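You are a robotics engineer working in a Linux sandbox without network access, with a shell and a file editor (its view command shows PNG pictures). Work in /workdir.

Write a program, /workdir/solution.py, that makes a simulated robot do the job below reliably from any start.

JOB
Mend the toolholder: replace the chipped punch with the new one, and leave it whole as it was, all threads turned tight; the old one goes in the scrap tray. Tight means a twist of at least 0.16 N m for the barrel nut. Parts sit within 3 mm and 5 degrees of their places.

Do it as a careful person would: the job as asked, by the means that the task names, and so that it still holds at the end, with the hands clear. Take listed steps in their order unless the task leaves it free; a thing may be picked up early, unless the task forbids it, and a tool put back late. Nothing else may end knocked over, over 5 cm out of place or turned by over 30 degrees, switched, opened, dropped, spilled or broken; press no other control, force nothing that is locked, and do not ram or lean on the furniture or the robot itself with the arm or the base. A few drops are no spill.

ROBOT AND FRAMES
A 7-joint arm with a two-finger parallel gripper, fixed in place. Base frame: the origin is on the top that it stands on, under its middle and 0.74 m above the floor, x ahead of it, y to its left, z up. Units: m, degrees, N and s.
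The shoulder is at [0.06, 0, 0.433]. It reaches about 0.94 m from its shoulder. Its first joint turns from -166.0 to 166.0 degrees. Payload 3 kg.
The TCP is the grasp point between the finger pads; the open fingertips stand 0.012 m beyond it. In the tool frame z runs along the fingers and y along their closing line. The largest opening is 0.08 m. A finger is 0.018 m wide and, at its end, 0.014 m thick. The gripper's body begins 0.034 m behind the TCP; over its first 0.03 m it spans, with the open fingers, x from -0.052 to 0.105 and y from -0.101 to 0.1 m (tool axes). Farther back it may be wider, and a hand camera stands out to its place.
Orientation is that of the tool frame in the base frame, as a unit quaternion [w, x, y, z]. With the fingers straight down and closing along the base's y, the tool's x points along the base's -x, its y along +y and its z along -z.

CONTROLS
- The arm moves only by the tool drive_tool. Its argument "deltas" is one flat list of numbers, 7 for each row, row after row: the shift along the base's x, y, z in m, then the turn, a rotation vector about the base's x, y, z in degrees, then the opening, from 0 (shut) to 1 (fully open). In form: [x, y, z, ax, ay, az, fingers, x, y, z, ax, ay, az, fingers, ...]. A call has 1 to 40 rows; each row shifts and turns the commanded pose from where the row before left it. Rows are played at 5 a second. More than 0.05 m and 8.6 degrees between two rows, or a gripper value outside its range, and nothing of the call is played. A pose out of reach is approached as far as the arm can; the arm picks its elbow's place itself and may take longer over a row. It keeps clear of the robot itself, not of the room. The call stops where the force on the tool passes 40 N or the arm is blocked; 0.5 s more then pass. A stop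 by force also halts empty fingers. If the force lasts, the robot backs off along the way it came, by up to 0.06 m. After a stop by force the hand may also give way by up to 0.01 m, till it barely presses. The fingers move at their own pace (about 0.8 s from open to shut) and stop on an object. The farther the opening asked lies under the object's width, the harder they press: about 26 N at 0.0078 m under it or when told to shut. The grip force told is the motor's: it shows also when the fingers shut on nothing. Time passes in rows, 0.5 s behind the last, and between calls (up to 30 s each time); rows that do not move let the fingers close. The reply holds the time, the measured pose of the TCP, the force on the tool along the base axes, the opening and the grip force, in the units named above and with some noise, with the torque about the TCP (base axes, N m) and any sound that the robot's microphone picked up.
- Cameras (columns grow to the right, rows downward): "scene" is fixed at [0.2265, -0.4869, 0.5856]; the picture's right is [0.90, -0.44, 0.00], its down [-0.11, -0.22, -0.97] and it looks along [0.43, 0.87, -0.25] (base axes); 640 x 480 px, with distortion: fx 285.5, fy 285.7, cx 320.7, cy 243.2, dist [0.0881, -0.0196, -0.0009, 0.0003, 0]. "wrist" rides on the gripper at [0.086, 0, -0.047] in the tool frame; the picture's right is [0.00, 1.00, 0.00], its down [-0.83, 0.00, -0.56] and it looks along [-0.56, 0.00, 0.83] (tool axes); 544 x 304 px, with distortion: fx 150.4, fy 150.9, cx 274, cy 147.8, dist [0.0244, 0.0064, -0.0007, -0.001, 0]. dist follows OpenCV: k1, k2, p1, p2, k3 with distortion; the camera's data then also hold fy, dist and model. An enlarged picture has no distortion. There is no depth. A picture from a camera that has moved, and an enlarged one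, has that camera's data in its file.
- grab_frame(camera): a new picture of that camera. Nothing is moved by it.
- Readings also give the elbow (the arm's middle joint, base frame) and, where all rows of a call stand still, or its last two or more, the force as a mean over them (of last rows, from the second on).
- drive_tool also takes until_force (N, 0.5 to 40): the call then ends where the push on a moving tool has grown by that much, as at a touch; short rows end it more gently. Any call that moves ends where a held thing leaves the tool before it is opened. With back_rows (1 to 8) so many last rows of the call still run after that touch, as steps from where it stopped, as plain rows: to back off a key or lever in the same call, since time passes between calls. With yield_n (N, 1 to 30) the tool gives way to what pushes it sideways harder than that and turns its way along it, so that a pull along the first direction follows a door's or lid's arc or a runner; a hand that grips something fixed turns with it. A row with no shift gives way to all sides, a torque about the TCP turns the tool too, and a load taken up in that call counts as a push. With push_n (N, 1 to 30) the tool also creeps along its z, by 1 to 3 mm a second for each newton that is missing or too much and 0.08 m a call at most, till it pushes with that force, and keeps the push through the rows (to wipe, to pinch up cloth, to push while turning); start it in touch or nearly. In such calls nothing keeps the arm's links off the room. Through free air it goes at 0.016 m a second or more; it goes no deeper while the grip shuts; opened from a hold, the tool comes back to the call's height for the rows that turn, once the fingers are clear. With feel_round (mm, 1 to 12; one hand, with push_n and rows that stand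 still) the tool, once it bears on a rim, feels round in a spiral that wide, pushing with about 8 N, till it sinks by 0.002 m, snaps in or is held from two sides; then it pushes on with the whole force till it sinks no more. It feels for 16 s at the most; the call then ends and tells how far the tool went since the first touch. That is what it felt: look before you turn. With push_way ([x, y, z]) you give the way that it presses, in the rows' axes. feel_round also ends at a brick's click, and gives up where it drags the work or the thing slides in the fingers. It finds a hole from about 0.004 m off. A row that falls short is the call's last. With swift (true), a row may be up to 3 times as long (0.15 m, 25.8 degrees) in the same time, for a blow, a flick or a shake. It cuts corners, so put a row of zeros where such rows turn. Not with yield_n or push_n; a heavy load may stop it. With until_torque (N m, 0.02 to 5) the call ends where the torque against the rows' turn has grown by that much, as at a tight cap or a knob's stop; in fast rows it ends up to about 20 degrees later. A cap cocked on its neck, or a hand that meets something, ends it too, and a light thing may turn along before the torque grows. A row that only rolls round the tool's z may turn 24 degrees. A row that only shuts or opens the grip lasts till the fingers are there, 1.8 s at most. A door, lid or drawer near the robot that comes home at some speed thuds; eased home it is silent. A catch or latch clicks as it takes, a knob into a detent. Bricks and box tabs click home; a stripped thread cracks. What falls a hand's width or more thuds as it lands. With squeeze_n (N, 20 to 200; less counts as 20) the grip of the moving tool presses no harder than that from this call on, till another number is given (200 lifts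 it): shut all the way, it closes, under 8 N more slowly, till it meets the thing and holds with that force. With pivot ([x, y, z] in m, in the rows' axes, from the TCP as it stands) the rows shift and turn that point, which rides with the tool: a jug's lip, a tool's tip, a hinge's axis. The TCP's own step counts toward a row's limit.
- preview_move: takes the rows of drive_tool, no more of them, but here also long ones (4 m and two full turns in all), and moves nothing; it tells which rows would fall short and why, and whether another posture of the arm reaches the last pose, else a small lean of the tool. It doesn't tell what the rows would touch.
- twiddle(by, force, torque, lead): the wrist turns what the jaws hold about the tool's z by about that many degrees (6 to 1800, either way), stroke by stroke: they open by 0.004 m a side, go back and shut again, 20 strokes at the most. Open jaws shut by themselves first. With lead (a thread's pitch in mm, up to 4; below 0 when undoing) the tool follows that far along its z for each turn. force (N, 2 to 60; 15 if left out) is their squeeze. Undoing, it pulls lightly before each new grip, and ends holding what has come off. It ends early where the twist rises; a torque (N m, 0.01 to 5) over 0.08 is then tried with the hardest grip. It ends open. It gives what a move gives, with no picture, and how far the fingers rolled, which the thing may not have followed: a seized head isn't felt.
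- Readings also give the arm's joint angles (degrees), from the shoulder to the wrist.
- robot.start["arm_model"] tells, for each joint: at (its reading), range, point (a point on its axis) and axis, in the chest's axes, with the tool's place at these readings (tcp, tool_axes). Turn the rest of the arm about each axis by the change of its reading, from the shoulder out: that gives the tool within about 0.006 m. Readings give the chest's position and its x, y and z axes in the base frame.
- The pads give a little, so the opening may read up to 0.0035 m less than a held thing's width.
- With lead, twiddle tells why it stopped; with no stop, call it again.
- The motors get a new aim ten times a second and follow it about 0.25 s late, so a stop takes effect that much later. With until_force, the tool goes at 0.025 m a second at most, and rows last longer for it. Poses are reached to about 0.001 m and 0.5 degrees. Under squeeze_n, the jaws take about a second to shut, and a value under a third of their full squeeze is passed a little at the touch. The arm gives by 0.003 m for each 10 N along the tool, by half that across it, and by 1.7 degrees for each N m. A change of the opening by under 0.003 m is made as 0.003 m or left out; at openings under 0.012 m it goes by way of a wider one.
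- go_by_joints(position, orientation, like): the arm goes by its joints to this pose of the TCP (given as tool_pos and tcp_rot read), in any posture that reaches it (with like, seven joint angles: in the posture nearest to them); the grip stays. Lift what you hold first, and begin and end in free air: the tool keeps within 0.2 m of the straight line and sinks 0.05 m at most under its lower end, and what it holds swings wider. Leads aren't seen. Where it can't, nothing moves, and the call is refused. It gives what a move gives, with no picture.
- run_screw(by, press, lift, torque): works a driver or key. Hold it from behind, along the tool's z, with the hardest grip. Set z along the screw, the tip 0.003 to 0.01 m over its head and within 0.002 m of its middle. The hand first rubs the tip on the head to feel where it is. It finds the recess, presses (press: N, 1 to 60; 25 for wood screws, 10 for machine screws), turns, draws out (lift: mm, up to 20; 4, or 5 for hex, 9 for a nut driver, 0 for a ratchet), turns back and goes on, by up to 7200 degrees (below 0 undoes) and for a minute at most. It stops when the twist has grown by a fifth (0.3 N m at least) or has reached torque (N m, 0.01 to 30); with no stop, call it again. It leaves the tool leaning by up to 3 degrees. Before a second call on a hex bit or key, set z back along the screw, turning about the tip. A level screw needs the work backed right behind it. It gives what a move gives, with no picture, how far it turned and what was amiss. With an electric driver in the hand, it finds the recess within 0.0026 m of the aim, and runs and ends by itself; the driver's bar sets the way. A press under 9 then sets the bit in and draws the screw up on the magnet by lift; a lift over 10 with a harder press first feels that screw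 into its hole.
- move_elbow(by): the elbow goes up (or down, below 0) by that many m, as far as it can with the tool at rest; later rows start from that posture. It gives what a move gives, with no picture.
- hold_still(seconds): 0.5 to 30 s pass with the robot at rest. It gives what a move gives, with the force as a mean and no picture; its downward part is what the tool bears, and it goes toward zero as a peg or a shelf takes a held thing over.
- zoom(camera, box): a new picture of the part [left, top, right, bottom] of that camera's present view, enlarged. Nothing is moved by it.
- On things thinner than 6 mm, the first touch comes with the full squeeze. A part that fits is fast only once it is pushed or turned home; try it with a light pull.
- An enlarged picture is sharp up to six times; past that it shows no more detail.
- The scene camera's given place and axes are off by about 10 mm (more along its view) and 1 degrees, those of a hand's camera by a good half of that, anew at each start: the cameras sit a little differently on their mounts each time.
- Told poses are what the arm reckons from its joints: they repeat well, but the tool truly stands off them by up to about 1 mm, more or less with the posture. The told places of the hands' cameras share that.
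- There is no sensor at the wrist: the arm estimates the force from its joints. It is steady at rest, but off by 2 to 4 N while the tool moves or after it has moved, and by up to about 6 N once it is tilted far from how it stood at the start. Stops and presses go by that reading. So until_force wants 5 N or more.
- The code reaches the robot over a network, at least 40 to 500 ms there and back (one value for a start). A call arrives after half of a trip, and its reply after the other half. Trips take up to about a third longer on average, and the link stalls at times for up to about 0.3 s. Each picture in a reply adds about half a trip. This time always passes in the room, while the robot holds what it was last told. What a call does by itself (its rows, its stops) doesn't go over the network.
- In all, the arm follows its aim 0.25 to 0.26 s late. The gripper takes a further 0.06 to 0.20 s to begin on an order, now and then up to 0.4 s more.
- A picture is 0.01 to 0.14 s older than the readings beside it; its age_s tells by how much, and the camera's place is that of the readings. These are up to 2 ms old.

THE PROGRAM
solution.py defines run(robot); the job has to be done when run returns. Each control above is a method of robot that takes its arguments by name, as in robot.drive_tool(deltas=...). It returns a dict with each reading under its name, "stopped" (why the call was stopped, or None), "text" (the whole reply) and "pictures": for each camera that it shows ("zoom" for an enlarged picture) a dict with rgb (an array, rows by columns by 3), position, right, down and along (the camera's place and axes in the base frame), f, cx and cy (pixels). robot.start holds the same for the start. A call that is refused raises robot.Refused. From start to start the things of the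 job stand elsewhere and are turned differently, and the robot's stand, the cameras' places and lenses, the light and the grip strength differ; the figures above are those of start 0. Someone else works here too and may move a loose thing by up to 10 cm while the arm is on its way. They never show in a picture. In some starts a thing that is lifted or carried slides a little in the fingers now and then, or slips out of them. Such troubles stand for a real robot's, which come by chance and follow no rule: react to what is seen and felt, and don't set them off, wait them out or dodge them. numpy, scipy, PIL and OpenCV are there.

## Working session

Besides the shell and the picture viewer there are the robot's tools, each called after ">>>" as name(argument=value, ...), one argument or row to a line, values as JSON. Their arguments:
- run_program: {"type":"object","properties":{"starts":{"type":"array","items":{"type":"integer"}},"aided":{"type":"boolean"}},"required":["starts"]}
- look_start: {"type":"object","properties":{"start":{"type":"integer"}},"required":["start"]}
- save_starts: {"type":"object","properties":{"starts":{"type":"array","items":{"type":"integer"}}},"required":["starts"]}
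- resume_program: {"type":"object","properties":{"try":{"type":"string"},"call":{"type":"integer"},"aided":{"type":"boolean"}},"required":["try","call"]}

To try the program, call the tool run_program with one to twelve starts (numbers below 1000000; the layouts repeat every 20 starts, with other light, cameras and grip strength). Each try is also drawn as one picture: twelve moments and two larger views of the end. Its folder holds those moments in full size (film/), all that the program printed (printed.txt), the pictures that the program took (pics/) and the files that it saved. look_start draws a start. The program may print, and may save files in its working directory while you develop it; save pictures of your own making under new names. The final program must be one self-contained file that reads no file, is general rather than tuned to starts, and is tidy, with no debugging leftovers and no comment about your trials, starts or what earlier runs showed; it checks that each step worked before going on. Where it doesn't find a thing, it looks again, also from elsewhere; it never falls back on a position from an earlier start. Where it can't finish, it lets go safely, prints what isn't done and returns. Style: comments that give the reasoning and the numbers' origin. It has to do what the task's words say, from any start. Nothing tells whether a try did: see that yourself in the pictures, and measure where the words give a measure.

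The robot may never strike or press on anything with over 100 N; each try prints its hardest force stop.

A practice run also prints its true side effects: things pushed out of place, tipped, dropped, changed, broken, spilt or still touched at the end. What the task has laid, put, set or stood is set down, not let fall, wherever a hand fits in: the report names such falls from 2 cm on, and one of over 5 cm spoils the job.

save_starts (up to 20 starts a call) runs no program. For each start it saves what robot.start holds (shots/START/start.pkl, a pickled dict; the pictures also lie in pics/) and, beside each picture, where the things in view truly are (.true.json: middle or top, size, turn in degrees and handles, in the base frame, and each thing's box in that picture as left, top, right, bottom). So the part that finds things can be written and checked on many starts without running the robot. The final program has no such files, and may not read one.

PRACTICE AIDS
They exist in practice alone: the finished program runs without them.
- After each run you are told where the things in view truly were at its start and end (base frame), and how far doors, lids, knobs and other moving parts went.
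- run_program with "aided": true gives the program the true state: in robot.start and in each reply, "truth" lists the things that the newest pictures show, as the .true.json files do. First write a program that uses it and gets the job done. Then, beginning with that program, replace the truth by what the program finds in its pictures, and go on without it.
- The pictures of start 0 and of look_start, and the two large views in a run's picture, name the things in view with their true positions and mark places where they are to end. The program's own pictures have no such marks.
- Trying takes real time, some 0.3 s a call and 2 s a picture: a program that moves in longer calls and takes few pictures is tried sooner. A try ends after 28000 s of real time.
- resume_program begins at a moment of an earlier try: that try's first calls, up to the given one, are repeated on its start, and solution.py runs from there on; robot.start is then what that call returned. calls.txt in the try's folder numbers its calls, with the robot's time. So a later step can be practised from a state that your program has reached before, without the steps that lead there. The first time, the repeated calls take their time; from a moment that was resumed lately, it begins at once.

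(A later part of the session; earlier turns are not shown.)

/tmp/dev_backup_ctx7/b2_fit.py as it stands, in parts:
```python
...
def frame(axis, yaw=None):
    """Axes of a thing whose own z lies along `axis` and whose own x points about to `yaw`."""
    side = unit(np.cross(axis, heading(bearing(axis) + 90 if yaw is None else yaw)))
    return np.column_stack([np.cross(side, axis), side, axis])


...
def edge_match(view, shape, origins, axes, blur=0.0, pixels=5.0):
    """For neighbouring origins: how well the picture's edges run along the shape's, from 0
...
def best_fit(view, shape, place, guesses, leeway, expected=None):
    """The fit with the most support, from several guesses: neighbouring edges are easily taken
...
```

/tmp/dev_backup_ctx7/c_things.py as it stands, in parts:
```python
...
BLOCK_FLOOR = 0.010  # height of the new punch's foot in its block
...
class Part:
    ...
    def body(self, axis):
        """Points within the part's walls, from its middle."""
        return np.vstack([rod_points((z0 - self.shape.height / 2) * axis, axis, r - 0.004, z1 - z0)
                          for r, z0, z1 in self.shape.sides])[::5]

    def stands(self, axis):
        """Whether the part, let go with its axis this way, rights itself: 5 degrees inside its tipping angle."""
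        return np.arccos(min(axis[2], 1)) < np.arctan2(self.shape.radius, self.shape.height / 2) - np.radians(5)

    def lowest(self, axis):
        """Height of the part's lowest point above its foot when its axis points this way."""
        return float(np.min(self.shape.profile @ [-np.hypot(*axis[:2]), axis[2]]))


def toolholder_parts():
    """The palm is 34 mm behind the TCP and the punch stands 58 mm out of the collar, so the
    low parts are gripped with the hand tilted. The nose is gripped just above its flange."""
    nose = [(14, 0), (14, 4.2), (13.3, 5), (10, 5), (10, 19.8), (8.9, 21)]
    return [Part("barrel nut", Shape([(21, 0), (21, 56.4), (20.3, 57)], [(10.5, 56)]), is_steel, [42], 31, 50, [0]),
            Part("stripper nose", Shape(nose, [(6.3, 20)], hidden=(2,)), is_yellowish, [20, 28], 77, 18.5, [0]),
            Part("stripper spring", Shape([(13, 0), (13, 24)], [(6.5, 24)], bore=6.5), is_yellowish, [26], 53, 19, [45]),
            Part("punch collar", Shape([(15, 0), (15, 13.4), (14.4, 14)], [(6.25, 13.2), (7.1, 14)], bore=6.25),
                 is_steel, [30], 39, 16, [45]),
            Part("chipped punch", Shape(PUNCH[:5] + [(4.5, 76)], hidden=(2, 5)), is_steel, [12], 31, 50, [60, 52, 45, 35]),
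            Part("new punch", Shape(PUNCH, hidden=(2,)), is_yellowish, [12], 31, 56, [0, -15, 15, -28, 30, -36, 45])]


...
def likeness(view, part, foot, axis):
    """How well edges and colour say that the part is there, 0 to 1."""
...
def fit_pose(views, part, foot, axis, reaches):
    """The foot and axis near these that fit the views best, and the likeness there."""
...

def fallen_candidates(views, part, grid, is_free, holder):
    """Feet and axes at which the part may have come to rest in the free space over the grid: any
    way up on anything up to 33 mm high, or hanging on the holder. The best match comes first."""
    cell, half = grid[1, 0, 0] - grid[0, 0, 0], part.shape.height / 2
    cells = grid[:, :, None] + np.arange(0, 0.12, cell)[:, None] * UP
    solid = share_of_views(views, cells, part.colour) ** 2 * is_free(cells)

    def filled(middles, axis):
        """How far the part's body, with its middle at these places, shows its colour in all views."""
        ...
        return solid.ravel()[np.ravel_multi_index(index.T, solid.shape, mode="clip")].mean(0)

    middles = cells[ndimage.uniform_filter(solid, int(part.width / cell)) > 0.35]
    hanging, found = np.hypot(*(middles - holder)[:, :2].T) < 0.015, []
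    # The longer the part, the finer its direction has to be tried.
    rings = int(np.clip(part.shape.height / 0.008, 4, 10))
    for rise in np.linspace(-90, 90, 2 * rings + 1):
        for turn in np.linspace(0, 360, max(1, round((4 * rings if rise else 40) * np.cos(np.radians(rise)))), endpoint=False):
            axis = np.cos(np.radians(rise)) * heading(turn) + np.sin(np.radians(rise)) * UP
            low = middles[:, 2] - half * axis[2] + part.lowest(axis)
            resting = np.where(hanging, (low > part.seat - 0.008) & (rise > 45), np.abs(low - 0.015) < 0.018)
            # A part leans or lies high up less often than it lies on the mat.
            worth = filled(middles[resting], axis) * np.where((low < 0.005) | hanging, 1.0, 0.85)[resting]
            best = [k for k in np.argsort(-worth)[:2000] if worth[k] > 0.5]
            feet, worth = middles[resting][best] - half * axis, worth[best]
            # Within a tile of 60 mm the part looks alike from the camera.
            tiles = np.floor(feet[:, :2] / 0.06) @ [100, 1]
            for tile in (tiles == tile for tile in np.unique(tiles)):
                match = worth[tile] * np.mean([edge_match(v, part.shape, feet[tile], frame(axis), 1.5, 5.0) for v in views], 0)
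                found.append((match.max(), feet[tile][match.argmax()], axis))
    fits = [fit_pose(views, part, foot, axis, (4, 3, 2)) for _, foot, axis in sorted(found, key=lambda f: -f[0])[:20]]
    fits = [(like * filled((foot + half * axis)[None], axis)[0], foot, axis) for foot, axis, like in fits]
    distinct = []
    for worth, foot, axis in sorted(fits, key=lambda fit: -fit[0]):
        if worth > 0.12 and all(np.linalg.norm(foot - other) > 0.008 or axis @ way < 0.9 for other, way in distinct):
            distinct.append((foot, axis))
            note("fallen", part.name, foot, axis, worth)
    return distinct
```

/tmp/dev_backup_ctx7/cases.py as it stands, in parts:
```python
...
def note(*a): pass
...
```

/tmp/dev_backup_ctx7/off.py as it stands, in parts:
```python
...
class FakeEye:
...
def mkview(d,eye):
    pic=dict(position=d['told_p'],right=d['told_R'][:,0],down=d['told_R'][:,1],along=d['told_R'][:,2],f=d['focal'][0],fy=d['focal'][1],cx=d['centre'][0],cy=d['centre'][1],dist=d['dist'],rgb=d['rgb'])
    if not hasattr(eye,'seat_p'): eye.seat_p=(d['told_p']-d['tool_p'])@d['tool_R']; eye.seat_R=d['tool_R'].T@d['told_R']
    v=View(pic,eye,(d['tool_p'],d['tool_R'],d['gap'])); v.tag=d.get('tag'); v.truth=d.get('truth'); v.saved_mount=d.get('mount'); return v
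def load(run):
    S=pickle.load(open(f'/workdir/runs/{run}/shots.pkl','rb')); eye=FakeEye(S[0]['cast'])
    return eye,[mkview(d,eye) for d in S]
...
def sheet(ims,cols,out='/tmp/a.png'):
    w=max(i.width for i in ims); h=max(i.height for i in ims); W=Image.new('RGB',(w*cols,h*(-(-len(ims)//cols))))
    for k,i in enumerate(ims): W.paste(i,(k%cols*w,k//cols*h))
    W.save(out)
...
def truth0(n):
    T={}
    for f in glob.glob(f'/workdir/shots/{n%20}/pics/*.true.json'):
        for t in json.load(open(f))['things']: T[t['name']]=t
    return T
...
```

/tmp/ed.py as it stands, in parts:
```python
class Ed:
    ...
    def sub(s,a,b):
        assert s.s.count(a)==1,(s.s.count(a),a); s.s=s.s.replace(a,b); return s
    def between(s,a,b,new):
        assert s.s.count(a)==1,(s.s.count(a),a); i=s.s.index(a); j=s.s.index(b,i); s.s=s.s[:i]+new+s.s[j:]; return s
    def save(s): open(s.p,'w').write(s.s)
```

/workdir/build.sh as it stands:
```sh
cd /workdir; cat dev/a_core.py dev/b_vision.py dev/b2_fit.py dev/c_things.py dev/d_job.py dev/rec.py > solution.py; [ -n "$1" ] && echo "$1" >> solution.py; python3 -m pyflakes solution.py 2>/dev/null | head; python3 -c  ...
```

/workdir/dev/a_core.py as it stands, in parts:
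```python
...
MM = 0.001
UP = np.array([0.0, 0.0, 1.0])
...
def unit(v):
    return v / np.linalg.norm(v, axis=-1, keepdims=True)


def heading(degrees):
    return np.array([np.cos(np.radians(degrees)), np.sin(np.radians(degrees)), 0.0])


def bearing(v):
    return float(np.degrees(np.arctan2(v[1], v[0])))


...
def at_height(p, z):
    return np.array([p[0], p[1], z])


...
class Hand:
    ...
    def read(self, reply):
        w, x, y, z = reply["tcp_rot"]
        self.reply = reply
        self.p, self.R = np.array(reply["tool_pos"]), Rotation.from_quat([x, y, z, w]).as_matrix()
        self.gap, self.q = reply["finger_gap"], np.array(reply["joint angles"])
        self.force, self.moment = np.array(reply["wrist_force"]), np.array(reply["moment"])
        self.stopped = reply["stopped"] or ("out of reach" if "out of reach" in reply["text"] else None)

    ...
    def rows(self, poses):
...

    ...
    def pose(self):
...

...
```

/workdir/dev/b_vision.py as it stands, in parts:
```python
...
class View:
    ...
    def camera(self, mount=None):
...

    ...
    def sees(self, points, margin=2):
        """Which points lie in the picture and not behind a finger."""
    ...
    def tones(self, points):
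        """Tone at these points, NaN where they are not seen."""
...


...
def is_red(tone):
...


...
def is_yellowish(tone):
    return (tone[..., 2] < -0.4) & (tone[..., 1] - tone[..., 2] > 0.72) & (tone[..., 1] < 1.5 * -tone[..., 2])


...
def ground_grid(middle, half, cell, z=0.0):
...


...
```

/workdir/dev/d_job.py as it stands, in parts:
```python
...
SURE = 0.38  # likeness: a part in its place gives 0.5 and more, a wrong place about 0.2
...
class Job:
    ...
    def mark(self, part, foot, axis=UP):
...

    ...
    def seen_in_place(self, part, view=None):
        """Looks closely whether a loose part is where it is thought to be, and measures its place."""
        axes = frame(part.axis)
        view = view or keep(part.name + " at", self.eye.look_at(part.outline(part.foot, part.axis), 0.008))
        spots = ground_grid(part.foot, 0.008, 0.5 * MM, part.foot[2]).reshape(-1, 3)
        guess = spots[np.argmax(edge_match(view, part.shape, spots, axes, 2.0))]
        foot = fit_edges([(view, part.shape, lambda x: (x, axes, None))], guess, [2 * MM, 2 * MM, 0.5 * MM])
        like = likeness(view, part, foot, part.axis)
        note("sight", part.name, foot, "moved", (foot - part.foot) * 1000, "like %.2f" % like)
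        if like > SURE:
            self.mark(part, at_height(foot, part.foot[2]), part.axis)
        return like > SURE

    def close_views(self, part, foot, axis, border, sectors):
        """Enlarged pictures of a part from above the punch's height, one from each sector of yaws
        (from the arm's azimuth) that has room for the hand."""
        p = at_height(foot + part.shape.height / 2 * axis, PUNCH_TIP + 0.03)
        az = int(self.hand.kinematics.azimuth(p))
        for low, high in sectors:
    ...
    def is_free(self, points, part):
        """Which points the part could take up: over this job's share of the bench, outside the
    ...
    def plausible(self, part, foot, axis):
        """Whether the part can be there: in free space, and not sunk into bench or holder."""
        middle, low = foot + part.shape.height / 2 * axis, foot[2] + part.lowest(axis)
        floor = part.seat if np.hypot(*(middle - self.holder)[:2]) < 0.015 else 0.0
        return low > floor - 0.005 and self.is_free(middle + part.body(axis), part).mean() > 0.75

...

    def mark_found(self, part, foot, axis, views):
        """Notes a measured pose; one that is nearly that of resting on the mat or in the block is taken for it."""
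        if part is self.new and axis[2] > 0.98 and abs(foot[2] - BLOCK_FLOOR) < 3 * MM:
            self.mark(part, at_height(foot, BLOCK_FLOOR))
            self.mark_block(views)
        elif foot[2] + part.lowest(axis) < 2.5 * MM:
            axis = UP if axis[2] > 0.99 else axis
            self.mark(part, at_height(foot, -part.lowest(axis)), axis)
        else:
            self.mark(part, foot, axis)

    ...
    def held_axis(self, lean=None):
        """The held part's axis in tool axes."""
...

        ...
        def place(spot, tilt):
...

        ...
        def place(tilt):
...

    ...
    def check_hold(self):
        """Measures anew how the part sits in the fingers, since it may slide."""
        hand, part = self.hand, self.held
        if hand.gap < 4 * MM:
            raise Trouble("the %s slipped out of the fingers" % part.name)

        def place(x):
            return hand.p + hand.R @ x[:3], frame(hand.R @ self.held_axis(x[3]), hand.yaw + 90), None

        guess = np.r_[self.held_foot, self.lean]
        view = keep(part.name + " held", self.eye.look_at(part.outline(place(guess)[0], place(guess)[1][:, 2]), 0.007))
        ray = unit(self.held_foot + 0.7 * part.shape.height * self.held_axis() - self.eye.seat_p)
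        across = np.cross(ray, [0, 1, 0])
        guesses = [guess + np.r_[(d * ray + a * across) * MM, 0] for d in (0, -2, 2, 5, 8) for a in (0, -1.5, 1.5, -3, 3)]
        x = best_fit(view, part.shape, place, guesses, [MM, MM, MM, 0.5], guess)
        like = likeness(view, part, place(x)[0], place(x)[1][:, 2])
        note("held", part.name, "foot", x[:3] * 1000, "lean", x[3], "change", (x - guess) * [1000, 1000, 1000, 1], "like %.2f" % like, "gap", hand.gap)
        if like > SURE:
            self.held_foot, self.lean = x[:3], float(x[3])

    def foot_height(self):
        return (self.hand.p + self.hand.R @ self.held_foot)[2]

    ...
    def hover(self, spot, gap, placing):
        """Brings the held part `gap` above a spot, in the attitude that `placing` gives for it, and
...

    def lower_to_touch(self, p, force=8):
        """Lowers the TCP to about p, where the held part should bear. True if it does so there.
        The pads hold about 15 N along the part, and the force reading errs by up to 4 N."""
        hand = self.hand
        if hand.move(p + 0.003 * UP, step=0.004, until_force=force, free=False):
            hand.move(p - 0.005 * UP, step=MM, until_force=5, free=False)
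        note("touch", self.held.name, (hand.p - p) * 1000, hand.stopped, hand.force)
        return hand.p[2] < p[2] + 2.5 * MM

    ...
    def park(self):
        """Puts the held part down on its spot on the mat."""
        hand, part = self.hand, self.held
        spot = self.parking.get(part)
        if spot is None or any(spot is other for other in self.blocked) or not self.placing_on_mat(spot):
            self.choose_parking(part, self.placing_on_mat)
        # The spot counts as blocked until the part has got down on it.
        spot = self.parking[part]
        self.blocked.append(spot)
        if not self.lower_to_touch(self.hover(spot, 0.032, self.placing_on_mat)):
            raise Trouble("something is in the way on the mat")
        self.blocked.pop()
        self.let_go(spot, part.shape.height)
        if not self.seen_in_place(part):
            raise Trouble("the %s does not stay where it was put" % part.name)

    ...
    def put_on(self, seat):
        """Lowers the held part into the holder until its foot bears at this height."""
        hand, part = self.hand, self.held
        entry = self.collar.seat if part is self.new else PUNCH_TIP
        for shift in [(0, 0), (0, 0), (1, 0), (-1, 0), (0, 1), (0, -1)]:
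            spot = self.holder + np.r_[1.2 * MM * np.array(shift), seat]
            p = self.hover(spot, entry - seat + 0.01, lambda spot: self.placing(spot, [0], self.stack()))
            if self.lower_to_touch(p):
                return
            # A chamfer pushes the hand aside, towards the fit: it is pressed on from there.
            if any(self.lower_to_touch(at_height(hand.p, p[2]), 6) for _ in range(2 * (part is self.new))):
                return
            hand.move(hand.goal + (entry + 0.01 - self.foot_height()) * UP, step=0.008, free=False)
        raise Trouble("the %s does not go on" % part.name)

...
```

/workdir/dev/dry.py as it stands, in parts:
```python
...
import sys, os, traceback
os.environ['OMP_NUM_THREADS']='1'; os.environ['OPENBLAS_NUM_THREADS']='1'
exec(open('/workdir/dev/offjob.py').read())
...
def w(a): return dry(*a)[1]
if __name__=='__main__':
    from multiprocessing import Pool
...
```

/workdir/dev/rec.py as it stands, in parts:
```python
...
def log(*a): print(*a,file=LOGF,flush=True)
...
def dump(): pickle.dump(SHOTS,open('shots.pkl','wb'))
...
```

View /tmp/a.png

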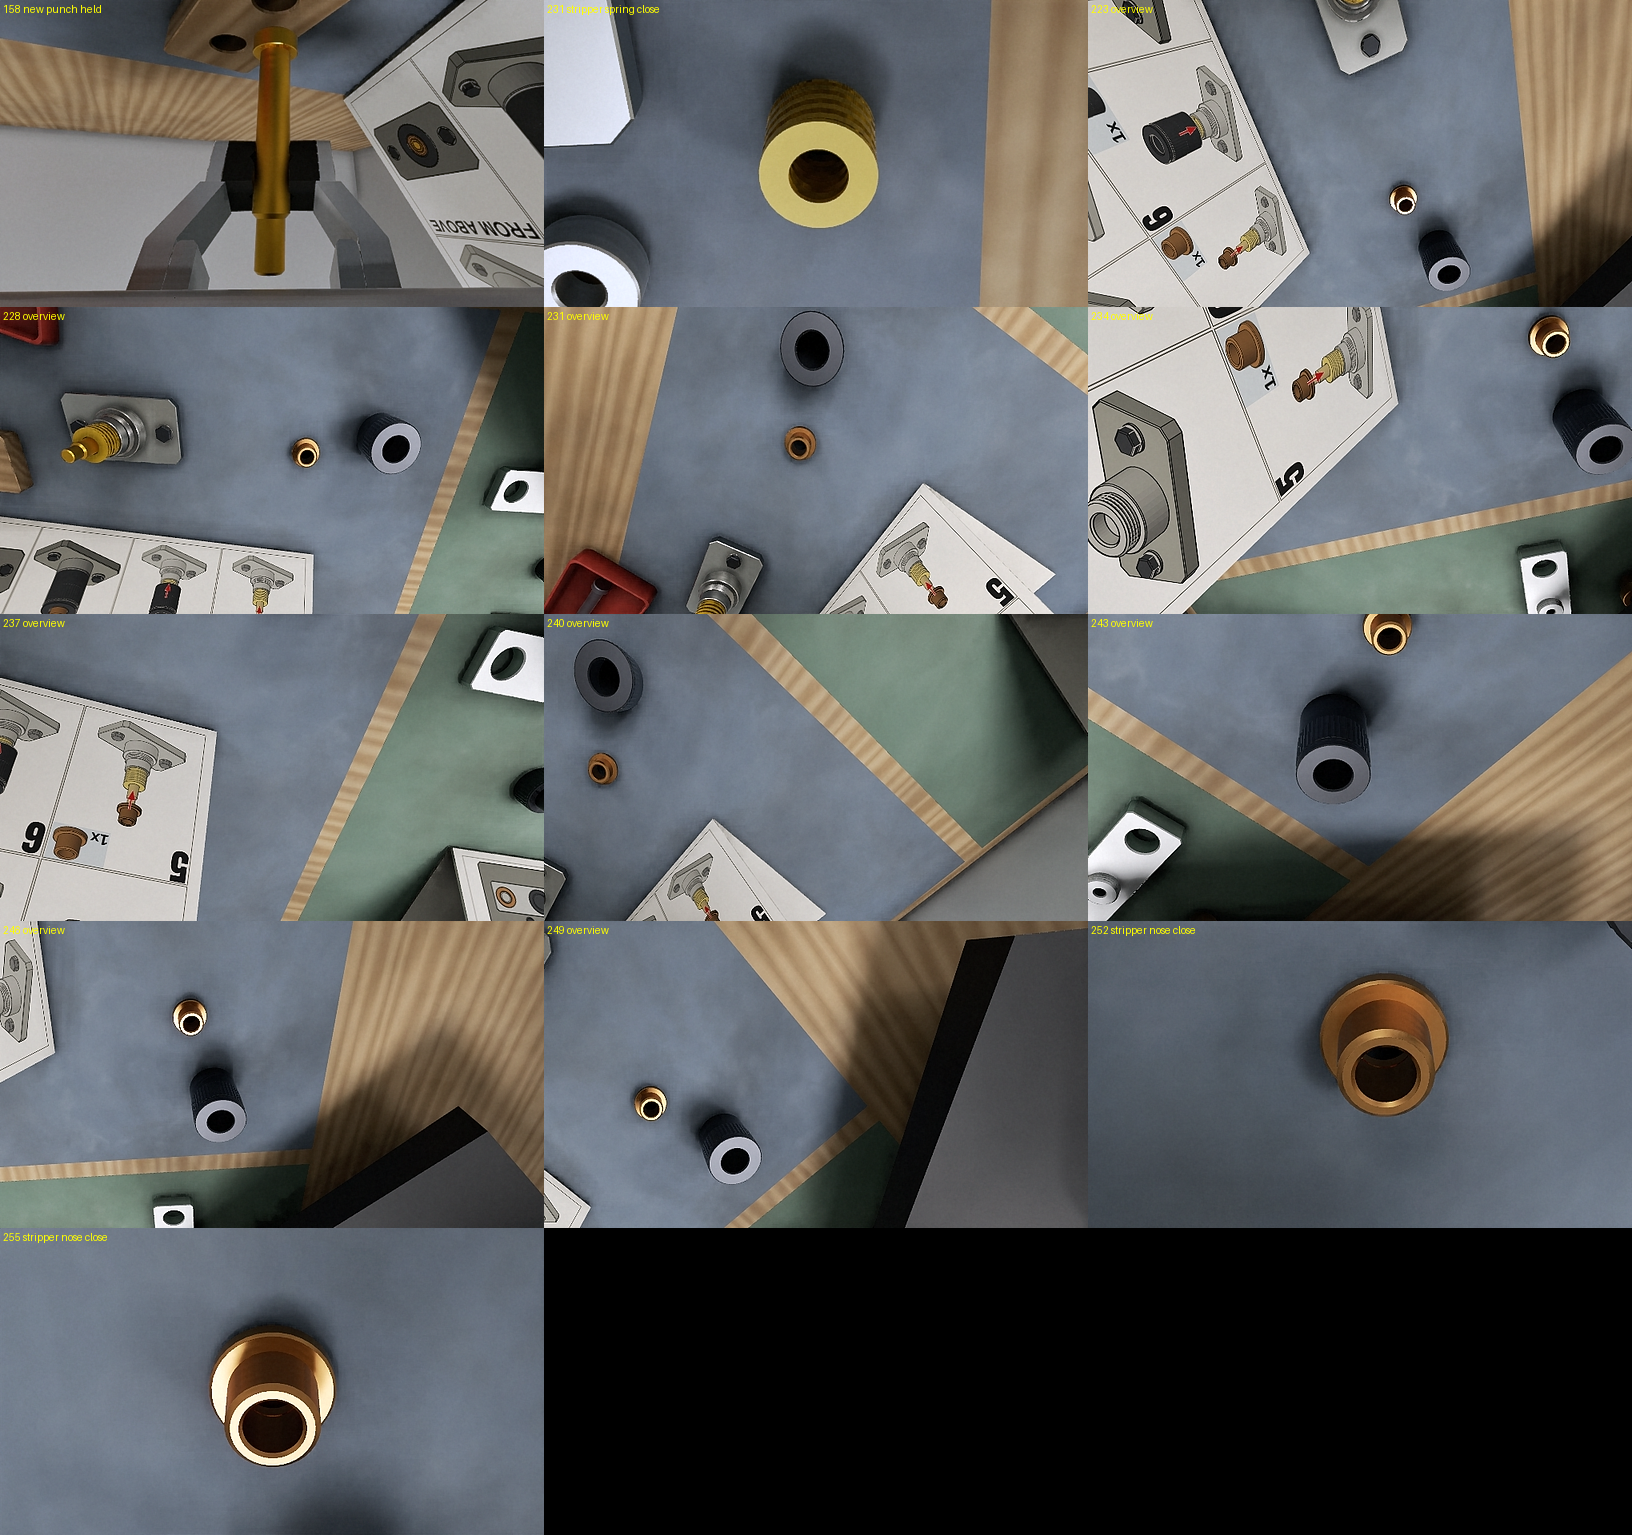

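```bash
cd /workdir; python3 /tmp/ex.py "037_*"; ls cases | grep 037; cat > /tmp/t5.py <<'E'
exec(open('/workdir/dev/off.py').read())
import re
P={p.name:p for p in toolholder_parts()}; rows={}
for run in sorted(glob.glob('/workdir/runs/037_*')+glob.glob('/workdir/runs/025_*')):
    try: S=pickle.load(open(run+'/shots.pkl','rb'))
    except Exception: continue
    L=open(run+'/log.txt').read(); n=int(run.split('start')[1])
    hold=np.array(re.findall(r' holder \[([^\]]*)\]',L)[-1].split(),float); T=np.array(truth0(n)['barrel nut']['centre'])
    # the true holder place lies on a grid of 0.05/sqrt2
    H={}
    for m in re.finditer(r'^ *(\d+) +[\d.]+ (gripped|held) (\w+ \w+) (?:foot \[([^\]]*)\] lean (\S+) change \[([^\]]*)\] like (\S+))?',L,re.M):
        if m[2]=='gripped': first=None; k=0; continue
        foot=np.array(m[4].split(),float); ch=np.array(m[6].split(),float)
        if first is None: first=foot-ch[:3]
        k+=1; d=[d for d in S if d['call']==int(m[1]) and d['tag'].endswith('held')]
        if not d or k!=2: continue
        d=d[0]; t=d['truth'].get(m[3]); part=P[m[3]]
        if not t or t['tilt']>2 or np.hypot(*(np.array(t['centre'])-T)[:2])>.01: continue
        true=np.array(t['centre'])-part.shape.height/2*UP+at_height(hold[:2]-T[:2],0)
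        ahead=-unit(at_height(d['tool_R'][:,0],0)); side=np.cross(UP,ahead); B=np.array([ahead,side,UP])
        rows.setdefault(m[3],[]).append(np.r_[n,np.degrees(np.arcsin(d['tool_R'][2,0])),B@(d['tool_p']+d['tool_R']@foot*MM-true)/MM,B@(d['tool_p']+d['tool_R']@first*MM-true)/MM])
np.set_printoptions(precision=1)
for k,r in rows.items():
    r=np.array(r); print(k,len(r),'fit mean',r[:,2:5].mean(0),'sd',r[:,2:5].std(0),'| grip mean',r[:,5:].mean(0),'sd',r[:,5:].std(0))
print(np.array(rows['new punch']))
E
python3 /tmp/t5.py
```

```text
037_start300_221.pkl
037_start301_240.pkl
037_start302_173.pkl
037_start302_89.pkl
037_start303_208.pkl
037_start304_241.pkl
037_start306_320.pkl
037_start306_89.pkl
037_start308_134.pkl
037_start311_231.pkl
new punch 24 fit mean [ 1.  -0.2 -0.4] sd [0.8 0.4 0.5] | grip mean [ 0.6 -0.2 -0.2] sd [0.7 0.5 0.3]
punch collar 23 fit mean [ 0.2 -0.  -0.4] sd [0.5 0.5 0.4] | grip mean [0.1 0.1 0.1] sd [0.7 0.5 0.9]
stripper spring 22 fit mean [-0.  0. -0.] sd [0.6 0.5 0.5] | grip mean [-0.2 -0.  -0.1] sd [0.7 0.5 0.4]
stripper nose 22 fit mean [ 1.1 -0.2 -0.6] sd [0.5 0.4 0.3] | grip mean [ 0.6 -0.3 -0.1] sd [0.8 0.5 0.7]
barrel nut 20 fit mean [ 0.8 -0.1 -0.5] sd [0.4 0.4 0.3] | grip mean [ 0.2 -0.  -0.2] sd [0.6 0.5 0.3]
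[[  0.   -0.2   1.6  -0.6  -0.6   1.3  -0.6  -0.6]
 [ 10.   -0.1   1.9  -0.   -0.6   0.9   0.1   0. ]
 [ 14.   -0.    1.2  -0.7  -0.    0.6  -0.9   0.4]
 [ 15.   -0.1   1.1  -0.    0.3   0.7  -0.2  -0.3]
 [ 16.    0.2   0.7  -0.4  -0.2  -0.4  -0.6   0.4]
 [ 19.    0.    0.2   0.1  -0.2   0.1  -0.4  -0.4]
 [ 28.  -14.9   1.4   0.9  -0.4   1.    0.6  -0. ]
 [ 29.    0.2   0.4  -0.5  -0.3  -0.2  -0.7   0. ]
 [  4.    0.3  -0.1  -0.2  -0.3  -0.1   0.1  -0.2]
 [  6.   -0.1   0.9  -0.2  -1.1   0.7   0.6  -0.8]
 [  8.  -15.5   1.1   0.3   0.2   0.4   0.5  -0.5]
 [300.   -0.2   0.6  -0.8  -0.3   0.7  -1.1   0.2]
 [301.  -28.1   4.1   0.2  -1.3   2.9   0.6  -1. ]
 [301.   -0.3   1.8   0.5  -1.3   0.3   0.3  -0.4]
 [302.    0.1   0.5   0.1  -0.1   0.4  -1.    0. ]
 [303.   -0.    0.2  -0.3  -0.2   0.1  -0.4  -0.2]
 [304.   -0.1   0.6   0.1   0.1   0.3  -0.3   0.2]
 [305.  -35.7   0.7  -0.6   0.4   1.8  -0.8  -0.1]
 [306.   -0.1   0.6  -0.4  -0.5  -0.1  -0.4  -0.3]
 [307.   -0.    1.2  -0.3   0.    0.6  -0.2   0.2]
 [308.  -15.2   0.7   0.   -0.5   0.4   0.3  -0.2]
 [309.   -0.2   1.3  -0.4  -1.    1.   -0.3  -0.6]
 [310.    0.    0.7  -0.8  -0.3   0.   -0.8   0. ]
 [311.   -0.    1.2   0.1  -0.3   1.5   0.1  -0.1]]
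```

```bash
cd /workdir; cat > /tmp/t6.py <<'E'
import os; os.environ['OMP_NUM_THREADS']='1'; os.environ['OPENBLAS_NUM_THREADS']='1'
exec(open('/workdir/dev/off.py').read()); cv2.setNumThreads(1)
import re
P={p.name:p for p in toolholder_parts()}
def one(run):
    out=[]; COL=[]
    try: S=pickle.load(open(run+'/shots.pkl','rb'))
    except Exception: return [],[]
    eye=FakeEye(S[0]['cast']); eye.doubt=.002; L=open(run+'/log.txt').read(); n=int(run.split('start')[1])
    hold=np.array(re.findall(r' holder \[([^\]]*)\]',L)[-1].split(),float); T=np.array(truth0(n)['barrel nut']['centre'])
    for d in S:
        m=re.match(r'(\w+ \w+) (at|close)',d['tag'])
        if not m: continue
        part=P[m[1]]; t=d['truth'].get(m[1])
        if not t or t['tilt']>1: continue
        true=np.array(t['centre'])-part.shape.height/2*UP+at_height(hold[:2]-T[:2],0)
        z=min((0,BLOCK_FLOOR,part.seat),key=lambda z:abs(z-true[2]))
        if abs(z-true[2])>.0012: continue
        true[2]=z; eye.mount=d['mount']; v=mkview(d,eye)
        if not v.sees(true+part.shape.height*UP): continue
        foot=best_fit(v,part.shape,upright,[true+np.r_[a,b,0]*MM for a,b in((0,0),(1,0),(-1,0),(0,1),(0,-1))],[3*MM]*3)
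        ray=true+part.shape.height/2*UP-v.camera()[0]; ahead=-unit(at_height(d['tool_R'][:,0],0))
        e=edge_match(v,part.shape,foot,np.eye(3),.7,3.)[0]
        if e>.5:
            out.append((m[1],m[2],round(z,3),n,np.linalg.norm(ray),(foot-true)[2]/unit(ray)[2]/MM,(foot-true-(foot-true)[2]/ray[2]*ray)@ahead/MM,likeness(v,part,foot,UP)/e))
            COL.append((m[1],n,d['call'],v.tones(foot+part.shape.height/2*UP+part.body(UP))))
    return out,COL
if __name__=='__main__':
    from multiprocessing import Pool
    with Pool(2) as Q: R=Q.map(one,sorted(glob.glob('/workdir/runs/037_*')+glob.glob('/workdir/runs/025_*')))
    pickle.dump(R,open('/tmp/t6.pkl','wb')); R=[r for o,_ in R for r in o]
    np.set_printoptions(precision=2)
    for key in sorted({r[:3] for r in R}):
        a=np.array([r[4:] for r in R if r[:3]==key]); print(key,len(a),'dist,depth,ahead',a[:,:3].mean(0),'sd',a[:,1:3].std(0),'colour min',np.sort(a[:,3])[:3])
    print({n:round(float(np.mean([r[5] for r in R if r[3]==n and r[1]=='at'])),1) for n in sorted({r[3] for r in R})})
E
time python3 /tmp/t6.py
```

```text
('barrel nut', 'at', 0) 43 dist,depth,ahead [ 0.14  0.48 -0.01] sd [0.44 0.45] colour min [1. 1. 1.]
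('barrel nut', 'close', 0) 11 dist,depth,ahead [ 0.19  0.64 -0.09] sd [0.58 0.35] colour min [1. 1. 1.]
('barrel nut', 'close', 0.031) 20 dist,depth,ahead [ 0.16  0.6  -0.04] sd [0.41 0.31] colour min [1. 1. 1.]
('new punch', 'at', 0) 2 dist,depth,ahead [0.15 1.11 1.23] sd [0.39 0.61] colour min [0.99 1.  ]
('new punch', 'at', 0.01) 23 dist,depth,ahead [0.14 1.25 0.36] sd [0.38 0.37] colour min [0.99 0.99 1.  ]
('new punch', 'close', 0.01) 6 dist,depth,ahead [0.16 1.39 0.41] sd [0.48 0.36] colour min [0.99 1.   1.  ]
('new punch', 'close', 0.031) 24 dist,depth,ahead [0.15 0.91 0.31] sd [0.77 0.29] colour min [1. 1. 1.]
('punch collar', 'at', 0) 46 dist,depth,ahead [ 0.14  0.22 -0.03] sd [0.32 0.32] colour min [1. 1. 1.]
('punch collar', 'close', 0) 5 dist,depth,ahead [ 0.2   0.88 -0.04] sd [0.27 0.23] colour min [1. 1. 1.]
('punch collar', 'close', 0.039) 24 dist,depth,ahead [0.17 0.31 0.22] sd [0.22 0.43] colour min [0.99 1.   1.  ]
('stripper nose', 'at', 0) 47 dist,depth,ahead [0.12 0.79 0.03] sd [0.35 0.39] colour min [1. 1. 1.]
('stripper nose', 'close', 0) 38 dist,depth,ahead [0.2  1.31 0.2 ] sd [0.33 0.44] colour min [0.5 0.5 0.5]
('stripper nose', 'close', 0.077) 41 dist,depth,ahead [0.13 0.67 0.05] sd [0.29 0.38] colour min [0.9 1.  1. ]
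('stripper spring', 'at', 0) 46 dist,depth,ahead [ 0.14 -0.33  0.01] sd [0.34 0.49] colour min [1. 1. 1.]
('stripper spring', 'close', 0) 30 dist,depth,ahead [ 0.2  -0.3   0.07] sd [0.27 0.36] colour min [0.3 0.3 0.3]
('stripper spring', 'close', 0.053) 29 dist,depth,ahead [ 0.15  0.24 -0.02] sd [0.32 0.41] colour min [0.8 0.9 1. ]
{0: 0.3, 4: 0.3, 6: 0.6, 8: 0.2, 10: 0.7, 14: 0.5, 15: 0.5, 16: 0.7, 19: 0.3, 28: 0.8, 29: 0.3, 300: 0.4, 301: 0.7, 302: 0.5, 303: 0.4, 304: -0.3, 305: 0.1, 306: 0.4, 307: 0.2, 308: 0.5, 309: 0.4, 310: 0.1, 311: 0.7}
real	0m18.121s
user	0m33.478s
sys	0m0.736s
```

```bash
cd /workdir; cat > /tmp/t7.py <<'E'
exec(open('/workdir/dev/off.py').read())
R=pickle.load(open('/tmp/t6.pkl','rb')); C=[c for _,cs in R for c in cs]
# scatter: x=log R/G, y=log B/G
W=500; ims=[]
def plot(T,name):
    T=T[np.isfinite(T[:,0])]; im=Image.new('RGB',(W,W),'white'); d=ImageDraw.Draw(im)
    px=lambda a,b:((a+.4)/1.6*W,(.5-b)/2.5*W)
    for a in np.arange(-.4,1.2,.2): d.line([px(a,.5),px(a,-2)],fill=(220,220,220) if abs(a)>.01 else 'black')
    for b in np.arange(-2,.5,.2): d.line([px(-.4,b),px(1.2,b)],fill=(220,220,220) if abs(b)>.01 else 'black')
    for t in T[::max(1,len(T)//6000)]: d.point(px(t[1],t[2]),fill='red' if t[3]>.45 else 'blue' if t[3]<-1 else 'green')
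    d.text((3,3),name,fill='black'); ims.append(im)
for n in('stripper nose','stripper spring','new punch','punch collar','barrel nut'): plot(np.vstack([c[3] for c in C if c[0]==n]),n)
Wd=[]
for run in sorted(glob.glob('/workdir/runs/037_*')):
    S=pickle.load(open(run+'/shots.pkl','rb')); eye=FakeEye(S[0]['cast']); n=int(run.split('start')[1]); T=truth0(n)['barrel nut']
    import re; L=open(run+'/log.txt').read(); tray=np.array(re.findall(r' tray \[([^\]]*)\]',L)[0].split(),float)
    pts=np.array([at_height(T['centre'],0)+a*heading(T['yaw'])-b*heading(T['yaw']+90) for a in np.arange(-.1,.3,.01) for b in np.arange(.14,.2,.01)])
    pts=pts[np.linalg.norm(pts-at_height(tray,0),axis=1)>.13]
    for d in S:
        if d['tag'] in('wide','overview'): eye.mount=d['mount']; Wd.append(mkview(d,eye).tones(pts))
plot(np.vstack(Wd),'wood'); sheet(ims,3)
E
python3 /tmp/t7.py
```

```text
(no output)
```

View /tmp/a.png

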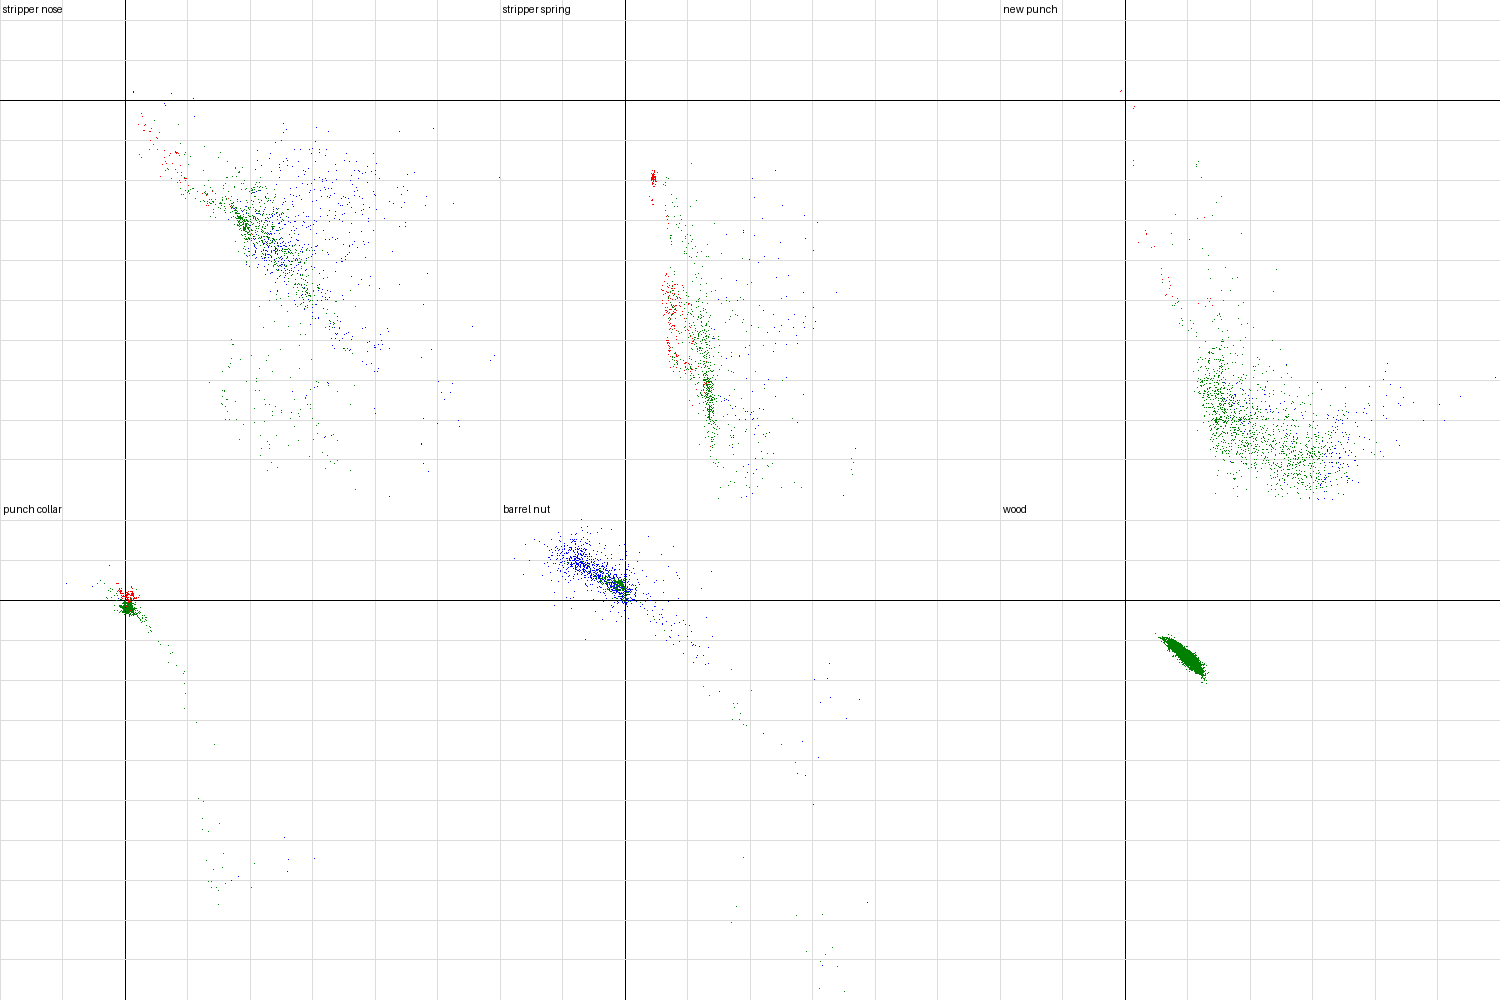

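```bash
cd /workdir; cat > /tmp/e4.py <<'E'
exec(open('/tmp/ed.py').read())
e=Ed('b_vision.py')
e.sub('''    return (tone[..., 2] < -0.4) & (tone[..., 1] - tone[..., 2] > 0.72) & (tone[..., 1] < 1.5 * -tone[..., 2])
''','''    """A highlight is no yellower than wood, but brighter."""
    return (tone[..., 2] < -0.1) & ~is_red(tone) & ((tone[..., 1] - tone[..., 2] > 0.72) | (tone[..., 3] > 0.5))
''')
e.save()
e=Ed('c_things.py')
e.sub("[(10.5, 56)]), is_steel","[(10.5, 56), (17.2, 0)]), is_steel")
e.sub('''def fallen_candidates(''','''def resting_poses(views, part, foot, axis):
    """Feet and axes near these at which the part rests on the mat, the best match first. Its ends
    are tried up to 11 mm to either side."""
    half = part.shape.height / 2
    rise = min(range(-25, 26), key=lambda rise: half * direction(0, rise)[2] - part.lowest(direction(0, rise)))
    turns = bearing(axis) + np.degrees(0.011 / half) * np.linspace(-1, 1, 15)
    found = []
    for way in [UP, -UP] + [direction(turn + end, rise) for turn in turns for end in (0, 180)]:
        feet = ground_grid(foot + half * (axis - way), 0.012, MM, -part.lowest(way)).reshape(-1, 3)
        match = np.mean([edge_match(v, part.shape, feet, frame(way), 2.0) for v in views], 0)
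        found.append((match.max(), feet[match.argmax()], way))
    return [pose[1:] for pose in sorted(found, key=lambda f: -f[0])]


def fallen_candidates(''')
e.sub('''            axis = np.cos(np.radians(rise)) * heading(turn) + np.sin(np.radians(rise)) * UP
''','''            axis = direction(turn, rise)
''')
e.sub('''            distinct.append((foot, axis))
''','''            distinct.append((at_height(foot, max(foot[2], -part.lowest(axis))), axis))
''')
e.sub('''    def stands(self, axis):''','''    def turned_over(self, foot, axis):
        return foot + self.shape.height * axis, -axis

    def stands(self, axis):''')
e.save()
e=Ed('a_core.py')
e.sub('''def bearing(v):''','''def direction(turn, rise):
    return np.cos(np.radians(rise)) * heading(turn) + np.sin(np.radians(rise)) * UP


def bearing(v):''')
e.save()
e=Ed('d_job.py')
e.between('''        """Whether the part can be there:''','''    def mark_found''','''        """Whether the part can be there: in free space, not sunk into the bench, and on the holder
        neither sunk in nor lying."""
        middle, low = foot + part.shape.height / 2 * axis, foot[2] + part.lowest(axis)
        borne = low > part.seat - 0.005 and axis[2] > 0.7 if np.hypot(*(middle - self.holder)[:2]) < 0.015 else low > -0.005
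        return borne and self.is_free(middle + part.body(axis), part).mean() > 0.75

    def examine(self, part, foot, axis):
        """Measures a likely place of the part from two sides. Returns (foot, axis, likeness)."""
        views = list(itertools.islice(self.close_views(part, foot, axis, 0.012, [(-50, 20), (80, 150), (20, 80), (150, 190)]), 2))
        if not views:
            return foot, axis, 0.0
        guesses = [(foot, axis), part.turned_over(foot, axis)]
        fits = [fit_pose(views, part, *guess, reaches) for guess in guesses for reaches in ((16, 10, 6, 4, 3, 2), (8, 5, 3, 2))]
        fits += [fit_pose(views, part, *guess, (5, 3, 2)) for guess in resting_poses(views, part, foot, axis)[:4]]
        # Spring and collar are alike at both ends.
        fits = [(*part.turned_over(*fit[:2]), fit[2]) if part.shape.bore and fit[1][2] < 0 else fit for fit in fits]
        fit = max((fit for fit in fits if self.plausible(part, *fit[:2])), key=lambda fit: fit[2], default=(foot, axis, 0.0))
        note("examined", part.name, *fit)
        return fit

''')
e.sub('''        if like > SURE:
            self.mark(part, at_height(foot, part.foot[2]), part.axis)
        return like > SURE
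''','''        if like > SURE:
            self.mark(part, at_height(foot, part.foot[2]), part.axis)
        # The nut's outline is the same both ways round; only its hole tells.
        if part is self.nut and likeness(view, part, *part.turned_over(foot, part.axis)) > max(like + 0.08, SURE):
            note("turned over", like, likeness(view, part, *part.turned_over(foot, part.axis)))
            self.mark(part, *part.turned_over(part.foot, part.axis))
            return False
        return like > SURE
''')
e.sub('''        for shift in [(0, 0), (0, 0), (1, 0), (-1, 0), (0, 1), (0, -1)]:
            spot = self.holder + np.r_[1.2 * MM * np.array(shift), seat]
''','''        # The chamfers catch from 2 mm off. The aim is least sure along the camera's view.
        for shift, turn in [(0, 0)] + [(2.2 * MM, turn) for turn in (0, 180, 60, -60, 120, -120)]:
            spot = at_height(self.holder + shift * heading(hand.yaw + turn), seat)
''')
e.between('''        guesses = [guess + np.r_[(d * ray''','''    def foot_height''','''        along = -self.held_foot @ self.held_axis()
        for swivels in ([0], [-8, 8, -16, 16, -24, 24]):
            swivelled = [np.r_[self.held_foot + along * (self.held_axis() - self.held_axis(lean)), lean] for lean in self.lean + np.array(swivels)]
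            shifts = [np.r_[(d * ray + a * across) * MM, 0] for d in (0, -2, 2, 5, 8) for a in (0, -1.5, 1.5, -3, 3)]
            x = best_fit(view, part.shape, place, [a + b for a in swivelled for b in shifts[:25 // len(swivels) + 1]],
                         [MM, MM, MM, 0.5], None if any(swivels) else guess)
            like = likeness(view, part, place(x)[0], place(x)[1][:, 2])
            note("held", part.name, "foot", x[:3] * 1000, "lean", x[3], "change", (x - guess) * [1000, 1000, 1000, 1], "like %.2f" % like, "gap", hand.gap)
            if like > SURE + 0.15 * any(swivels):
                self.held_foot, self.lean = x[:3], float(x[3])
                return

''')
e.sub('''    def lower_to_touch(self, p, force=8):
        """Lowers the TCP to about p, where the held part should bear. True if it does so there.
''','''    def lower_to_touch(self, p, force=8, leeway=2.5 * MM):
        """Lowers the TCP to about p, where the held part should bear. True if it does so there.
''')
e.sub("return hand.p[2] < p[2] + 2.5 * MM","return hand.p[2] < p[2] + leeway")
e.sub('''        # The spot counts as blocked until the part has got down on it.
''','''        # The spot counts as blocked until the part is down; the lowest thing that could lie there is 12 mm high.
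''')
e.sub("self.hover(spot, 0.032, self.placing_on_mat)):","self.hover(spot, 0.032, self.placing_on_mat), leeway=0.008):")
e.save()
E
python3 /tmp/e4.py; sh build.sh; time python3 dev/cases.py "'104' not in f" 2>&1 | cut -c1-150
```

```text
026_100_668        barnut  z0.021 t 90 off280 11s | 419mm/ 25 418mm/ 25 420mm/ 17
026_101_249        strnos  z0.011 t  0 off 48  2s |   0mm/  1   4mm/178   6mm/132 ||   0mm/  0 like 0.83 1s
026_101_289        barnut  z0.029 t  0 off  1 15s |   1mm/  1   1mm/179  11mm/ 24 ||   1mm/  1 like 0.71 1s
026_102_163        strspr  z0.013 t 90 off331  1s | 
026_103_249        puncol  z0.015 t 90 off182  6s | 325mm/ 23 317mm/ 23 324mm/ 21 || 325mm/ 23 like 0.00 0s
026_107_420        strnos  z0.011 t  0 off 73  2s |   5mm/179   0mm/  1   8mm/133 ||   1mm/  1 like 0.66 1s
026_110_516        barnut  z0.029 t  0 off177  5s | 232mm/ 99 264mm/ 95 262mm/ 84 || 232mm/ 96 like 0.29 1s
026_111_213        puncol  z0.007 t180 off134  6s | 156mm/ 68 157mm/ 69   5mm/ 19 || 156mm/ 68 like 0.00 0s
027_113_183        newpun  z0.027 t126 off 32  3s |   2mm/  0   5mm/  8   6mm/  8 ||   1mm/  0 like 0.66 1s
027_114_139        puncol  z0.007 t  0 off  1  6s |   1mm/  1   4mm/ 16   5mm/ 21 ||   0mm/  1 like 0.77 1s
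027_115_147        chipun  z0.011 t 93 off 31  2s |   4mm/  9   2mm/  6  20mm/ 33 ||   2mm/  0 like 0.60 1s
027_115_194        puncol  z0.007 t  0 off  7  4s |   1mm/  1   6mm/ 19   5mm/ 20 ||   1mm/  1 like 0.67 1s
027_115_239        strspr  z0.012 t  0 off  3  2s |   2mm/  2   2mm/  2   6mm/ 20 ||   2mm/  2 like 0.73 1s
027_116_153        chipun  z0.011 t 93 off 31  2s |   2mm/  0   9mm/ 14   1mm/  5 ||   2mm/  0 like 0.45 1s
027_116_204        puncol  z0.007 t  0 off 50  4s |   1mm/  1   1mm/  4   9mm/ 46 ||   1mm/  1 like 0.68 1s
027_117_186        newpun  z0.007 t 93 off 75  3s |   3mm/  1   5mm/  7  11mm/ 16 ||   1mm/  1 like 0.74 1s
027_119_113        strspr  z0.012 t  0 off  1  2s |   0mm/  1   0mm/  1   7mm/ 34 ||   0mm/  1 like 0.53 1s
027_119_229        strspr  z0.013 t 90 off 58  2s |   1mm/  2   3mm/  1   5mm/  1 ||   1mm/  1 like 0.60 1s
027_120_157        chipun  z0.016 t 79 off 92 20s |  25mm/ 40  17mm/ 40  13mm/  9 ||  15mm/ 16 like 0.35 1s
027_121_127        strspr  z0.012 t  0 off  1  2s |   1mm/  2   1mm/  2   6mm/ 22 ||   1mm/  1 like 0.86 1s
027_121_201        puncol  z0.015 t 90 off157  6s | 251mm/ 32 236mm/ 29 223mm/ 21 || 251mm/ 32 like 0.00 0s
027_121_280        puncol  z0.007 t180 off  8  6s |   0mm/  1   4mm/ 16   5mm/ 21 ||   0mm/  1 like 0.72 1s
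027_122_192        puncol  z0.007 t  0 off  2  5s |   4mm/ 13   4mm/ 16   6mm/ 21 ||   2mm/  0 like 0.77 1s
027_122_242        strspr  z0.012 t  0 off  6  2s |   2mm/  1   2mm/  1   7mm/ 22 ||   2mm/  0 like 0.90 1s
027_123_181        chipun  z0.011 t 93 off 21  3s |   1mm/  1   6mm/ 15   6mm/  3 ||   2mm/  1 like 0.52 1s
037_300_221        strspr  z0.012 t  0 off 72  2s |   1mm/  2   1mm/  3   8mm/ 35 ||   1mm/  0 like 0.89 1s
037_301_240        strspr  z0.012 t  0 off  1  2s |   2mm/  1   2mm/  2   5mm/ 22 ||   1mm/  0 like 0.89 1s
037_302_173        strspr  z0.012 t  0 off  2  2s |   6mm/ 20   5mm/ 20   1mm/  2 ||   1mm/  0 like 0.81 1s
037_302_89         barnut  z0.074 t  9 off  1 10s |   1mm/  1 169mm/111 170mm/118 ||   1mm/  1 like 0.81 1s
037_303_208        strspr  z0.012 t  0 off 72  2s |   4mm/ 14   0mm/  0   4mm/ 16 ||   0mm/  0 like 0.88 1s
037_304_241        strnos  z0.011 t  0 off 51  2s |   2mm/  1   6mm/158   2mm/156 ||   1mm/  1 like 0.83 1s
037_306_320        strnos  z0.011 t  0 off 58  2s |   4mm/177   1mm/  2   4mm/134 ||   1mm/  1 like 0.58 1s
037_306_89         barnut  z0.074 t  9 off  2  9s |   1mm/  0  10mm/ 13   8mm/  2 ||   1mm/  0 like 0.77 1s
037_308_134        puncol  z0.007 t  0 off  4  5s |   2mm/  1   4mm/ 17   5mm/ 14 ||   1mm/  0 like 0.75 1s
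037_311_231        strnos  z0.011 t  0 off 56  1s | 
real	1m33.403s
user	3m0.615s
sys	0m1.593s
```

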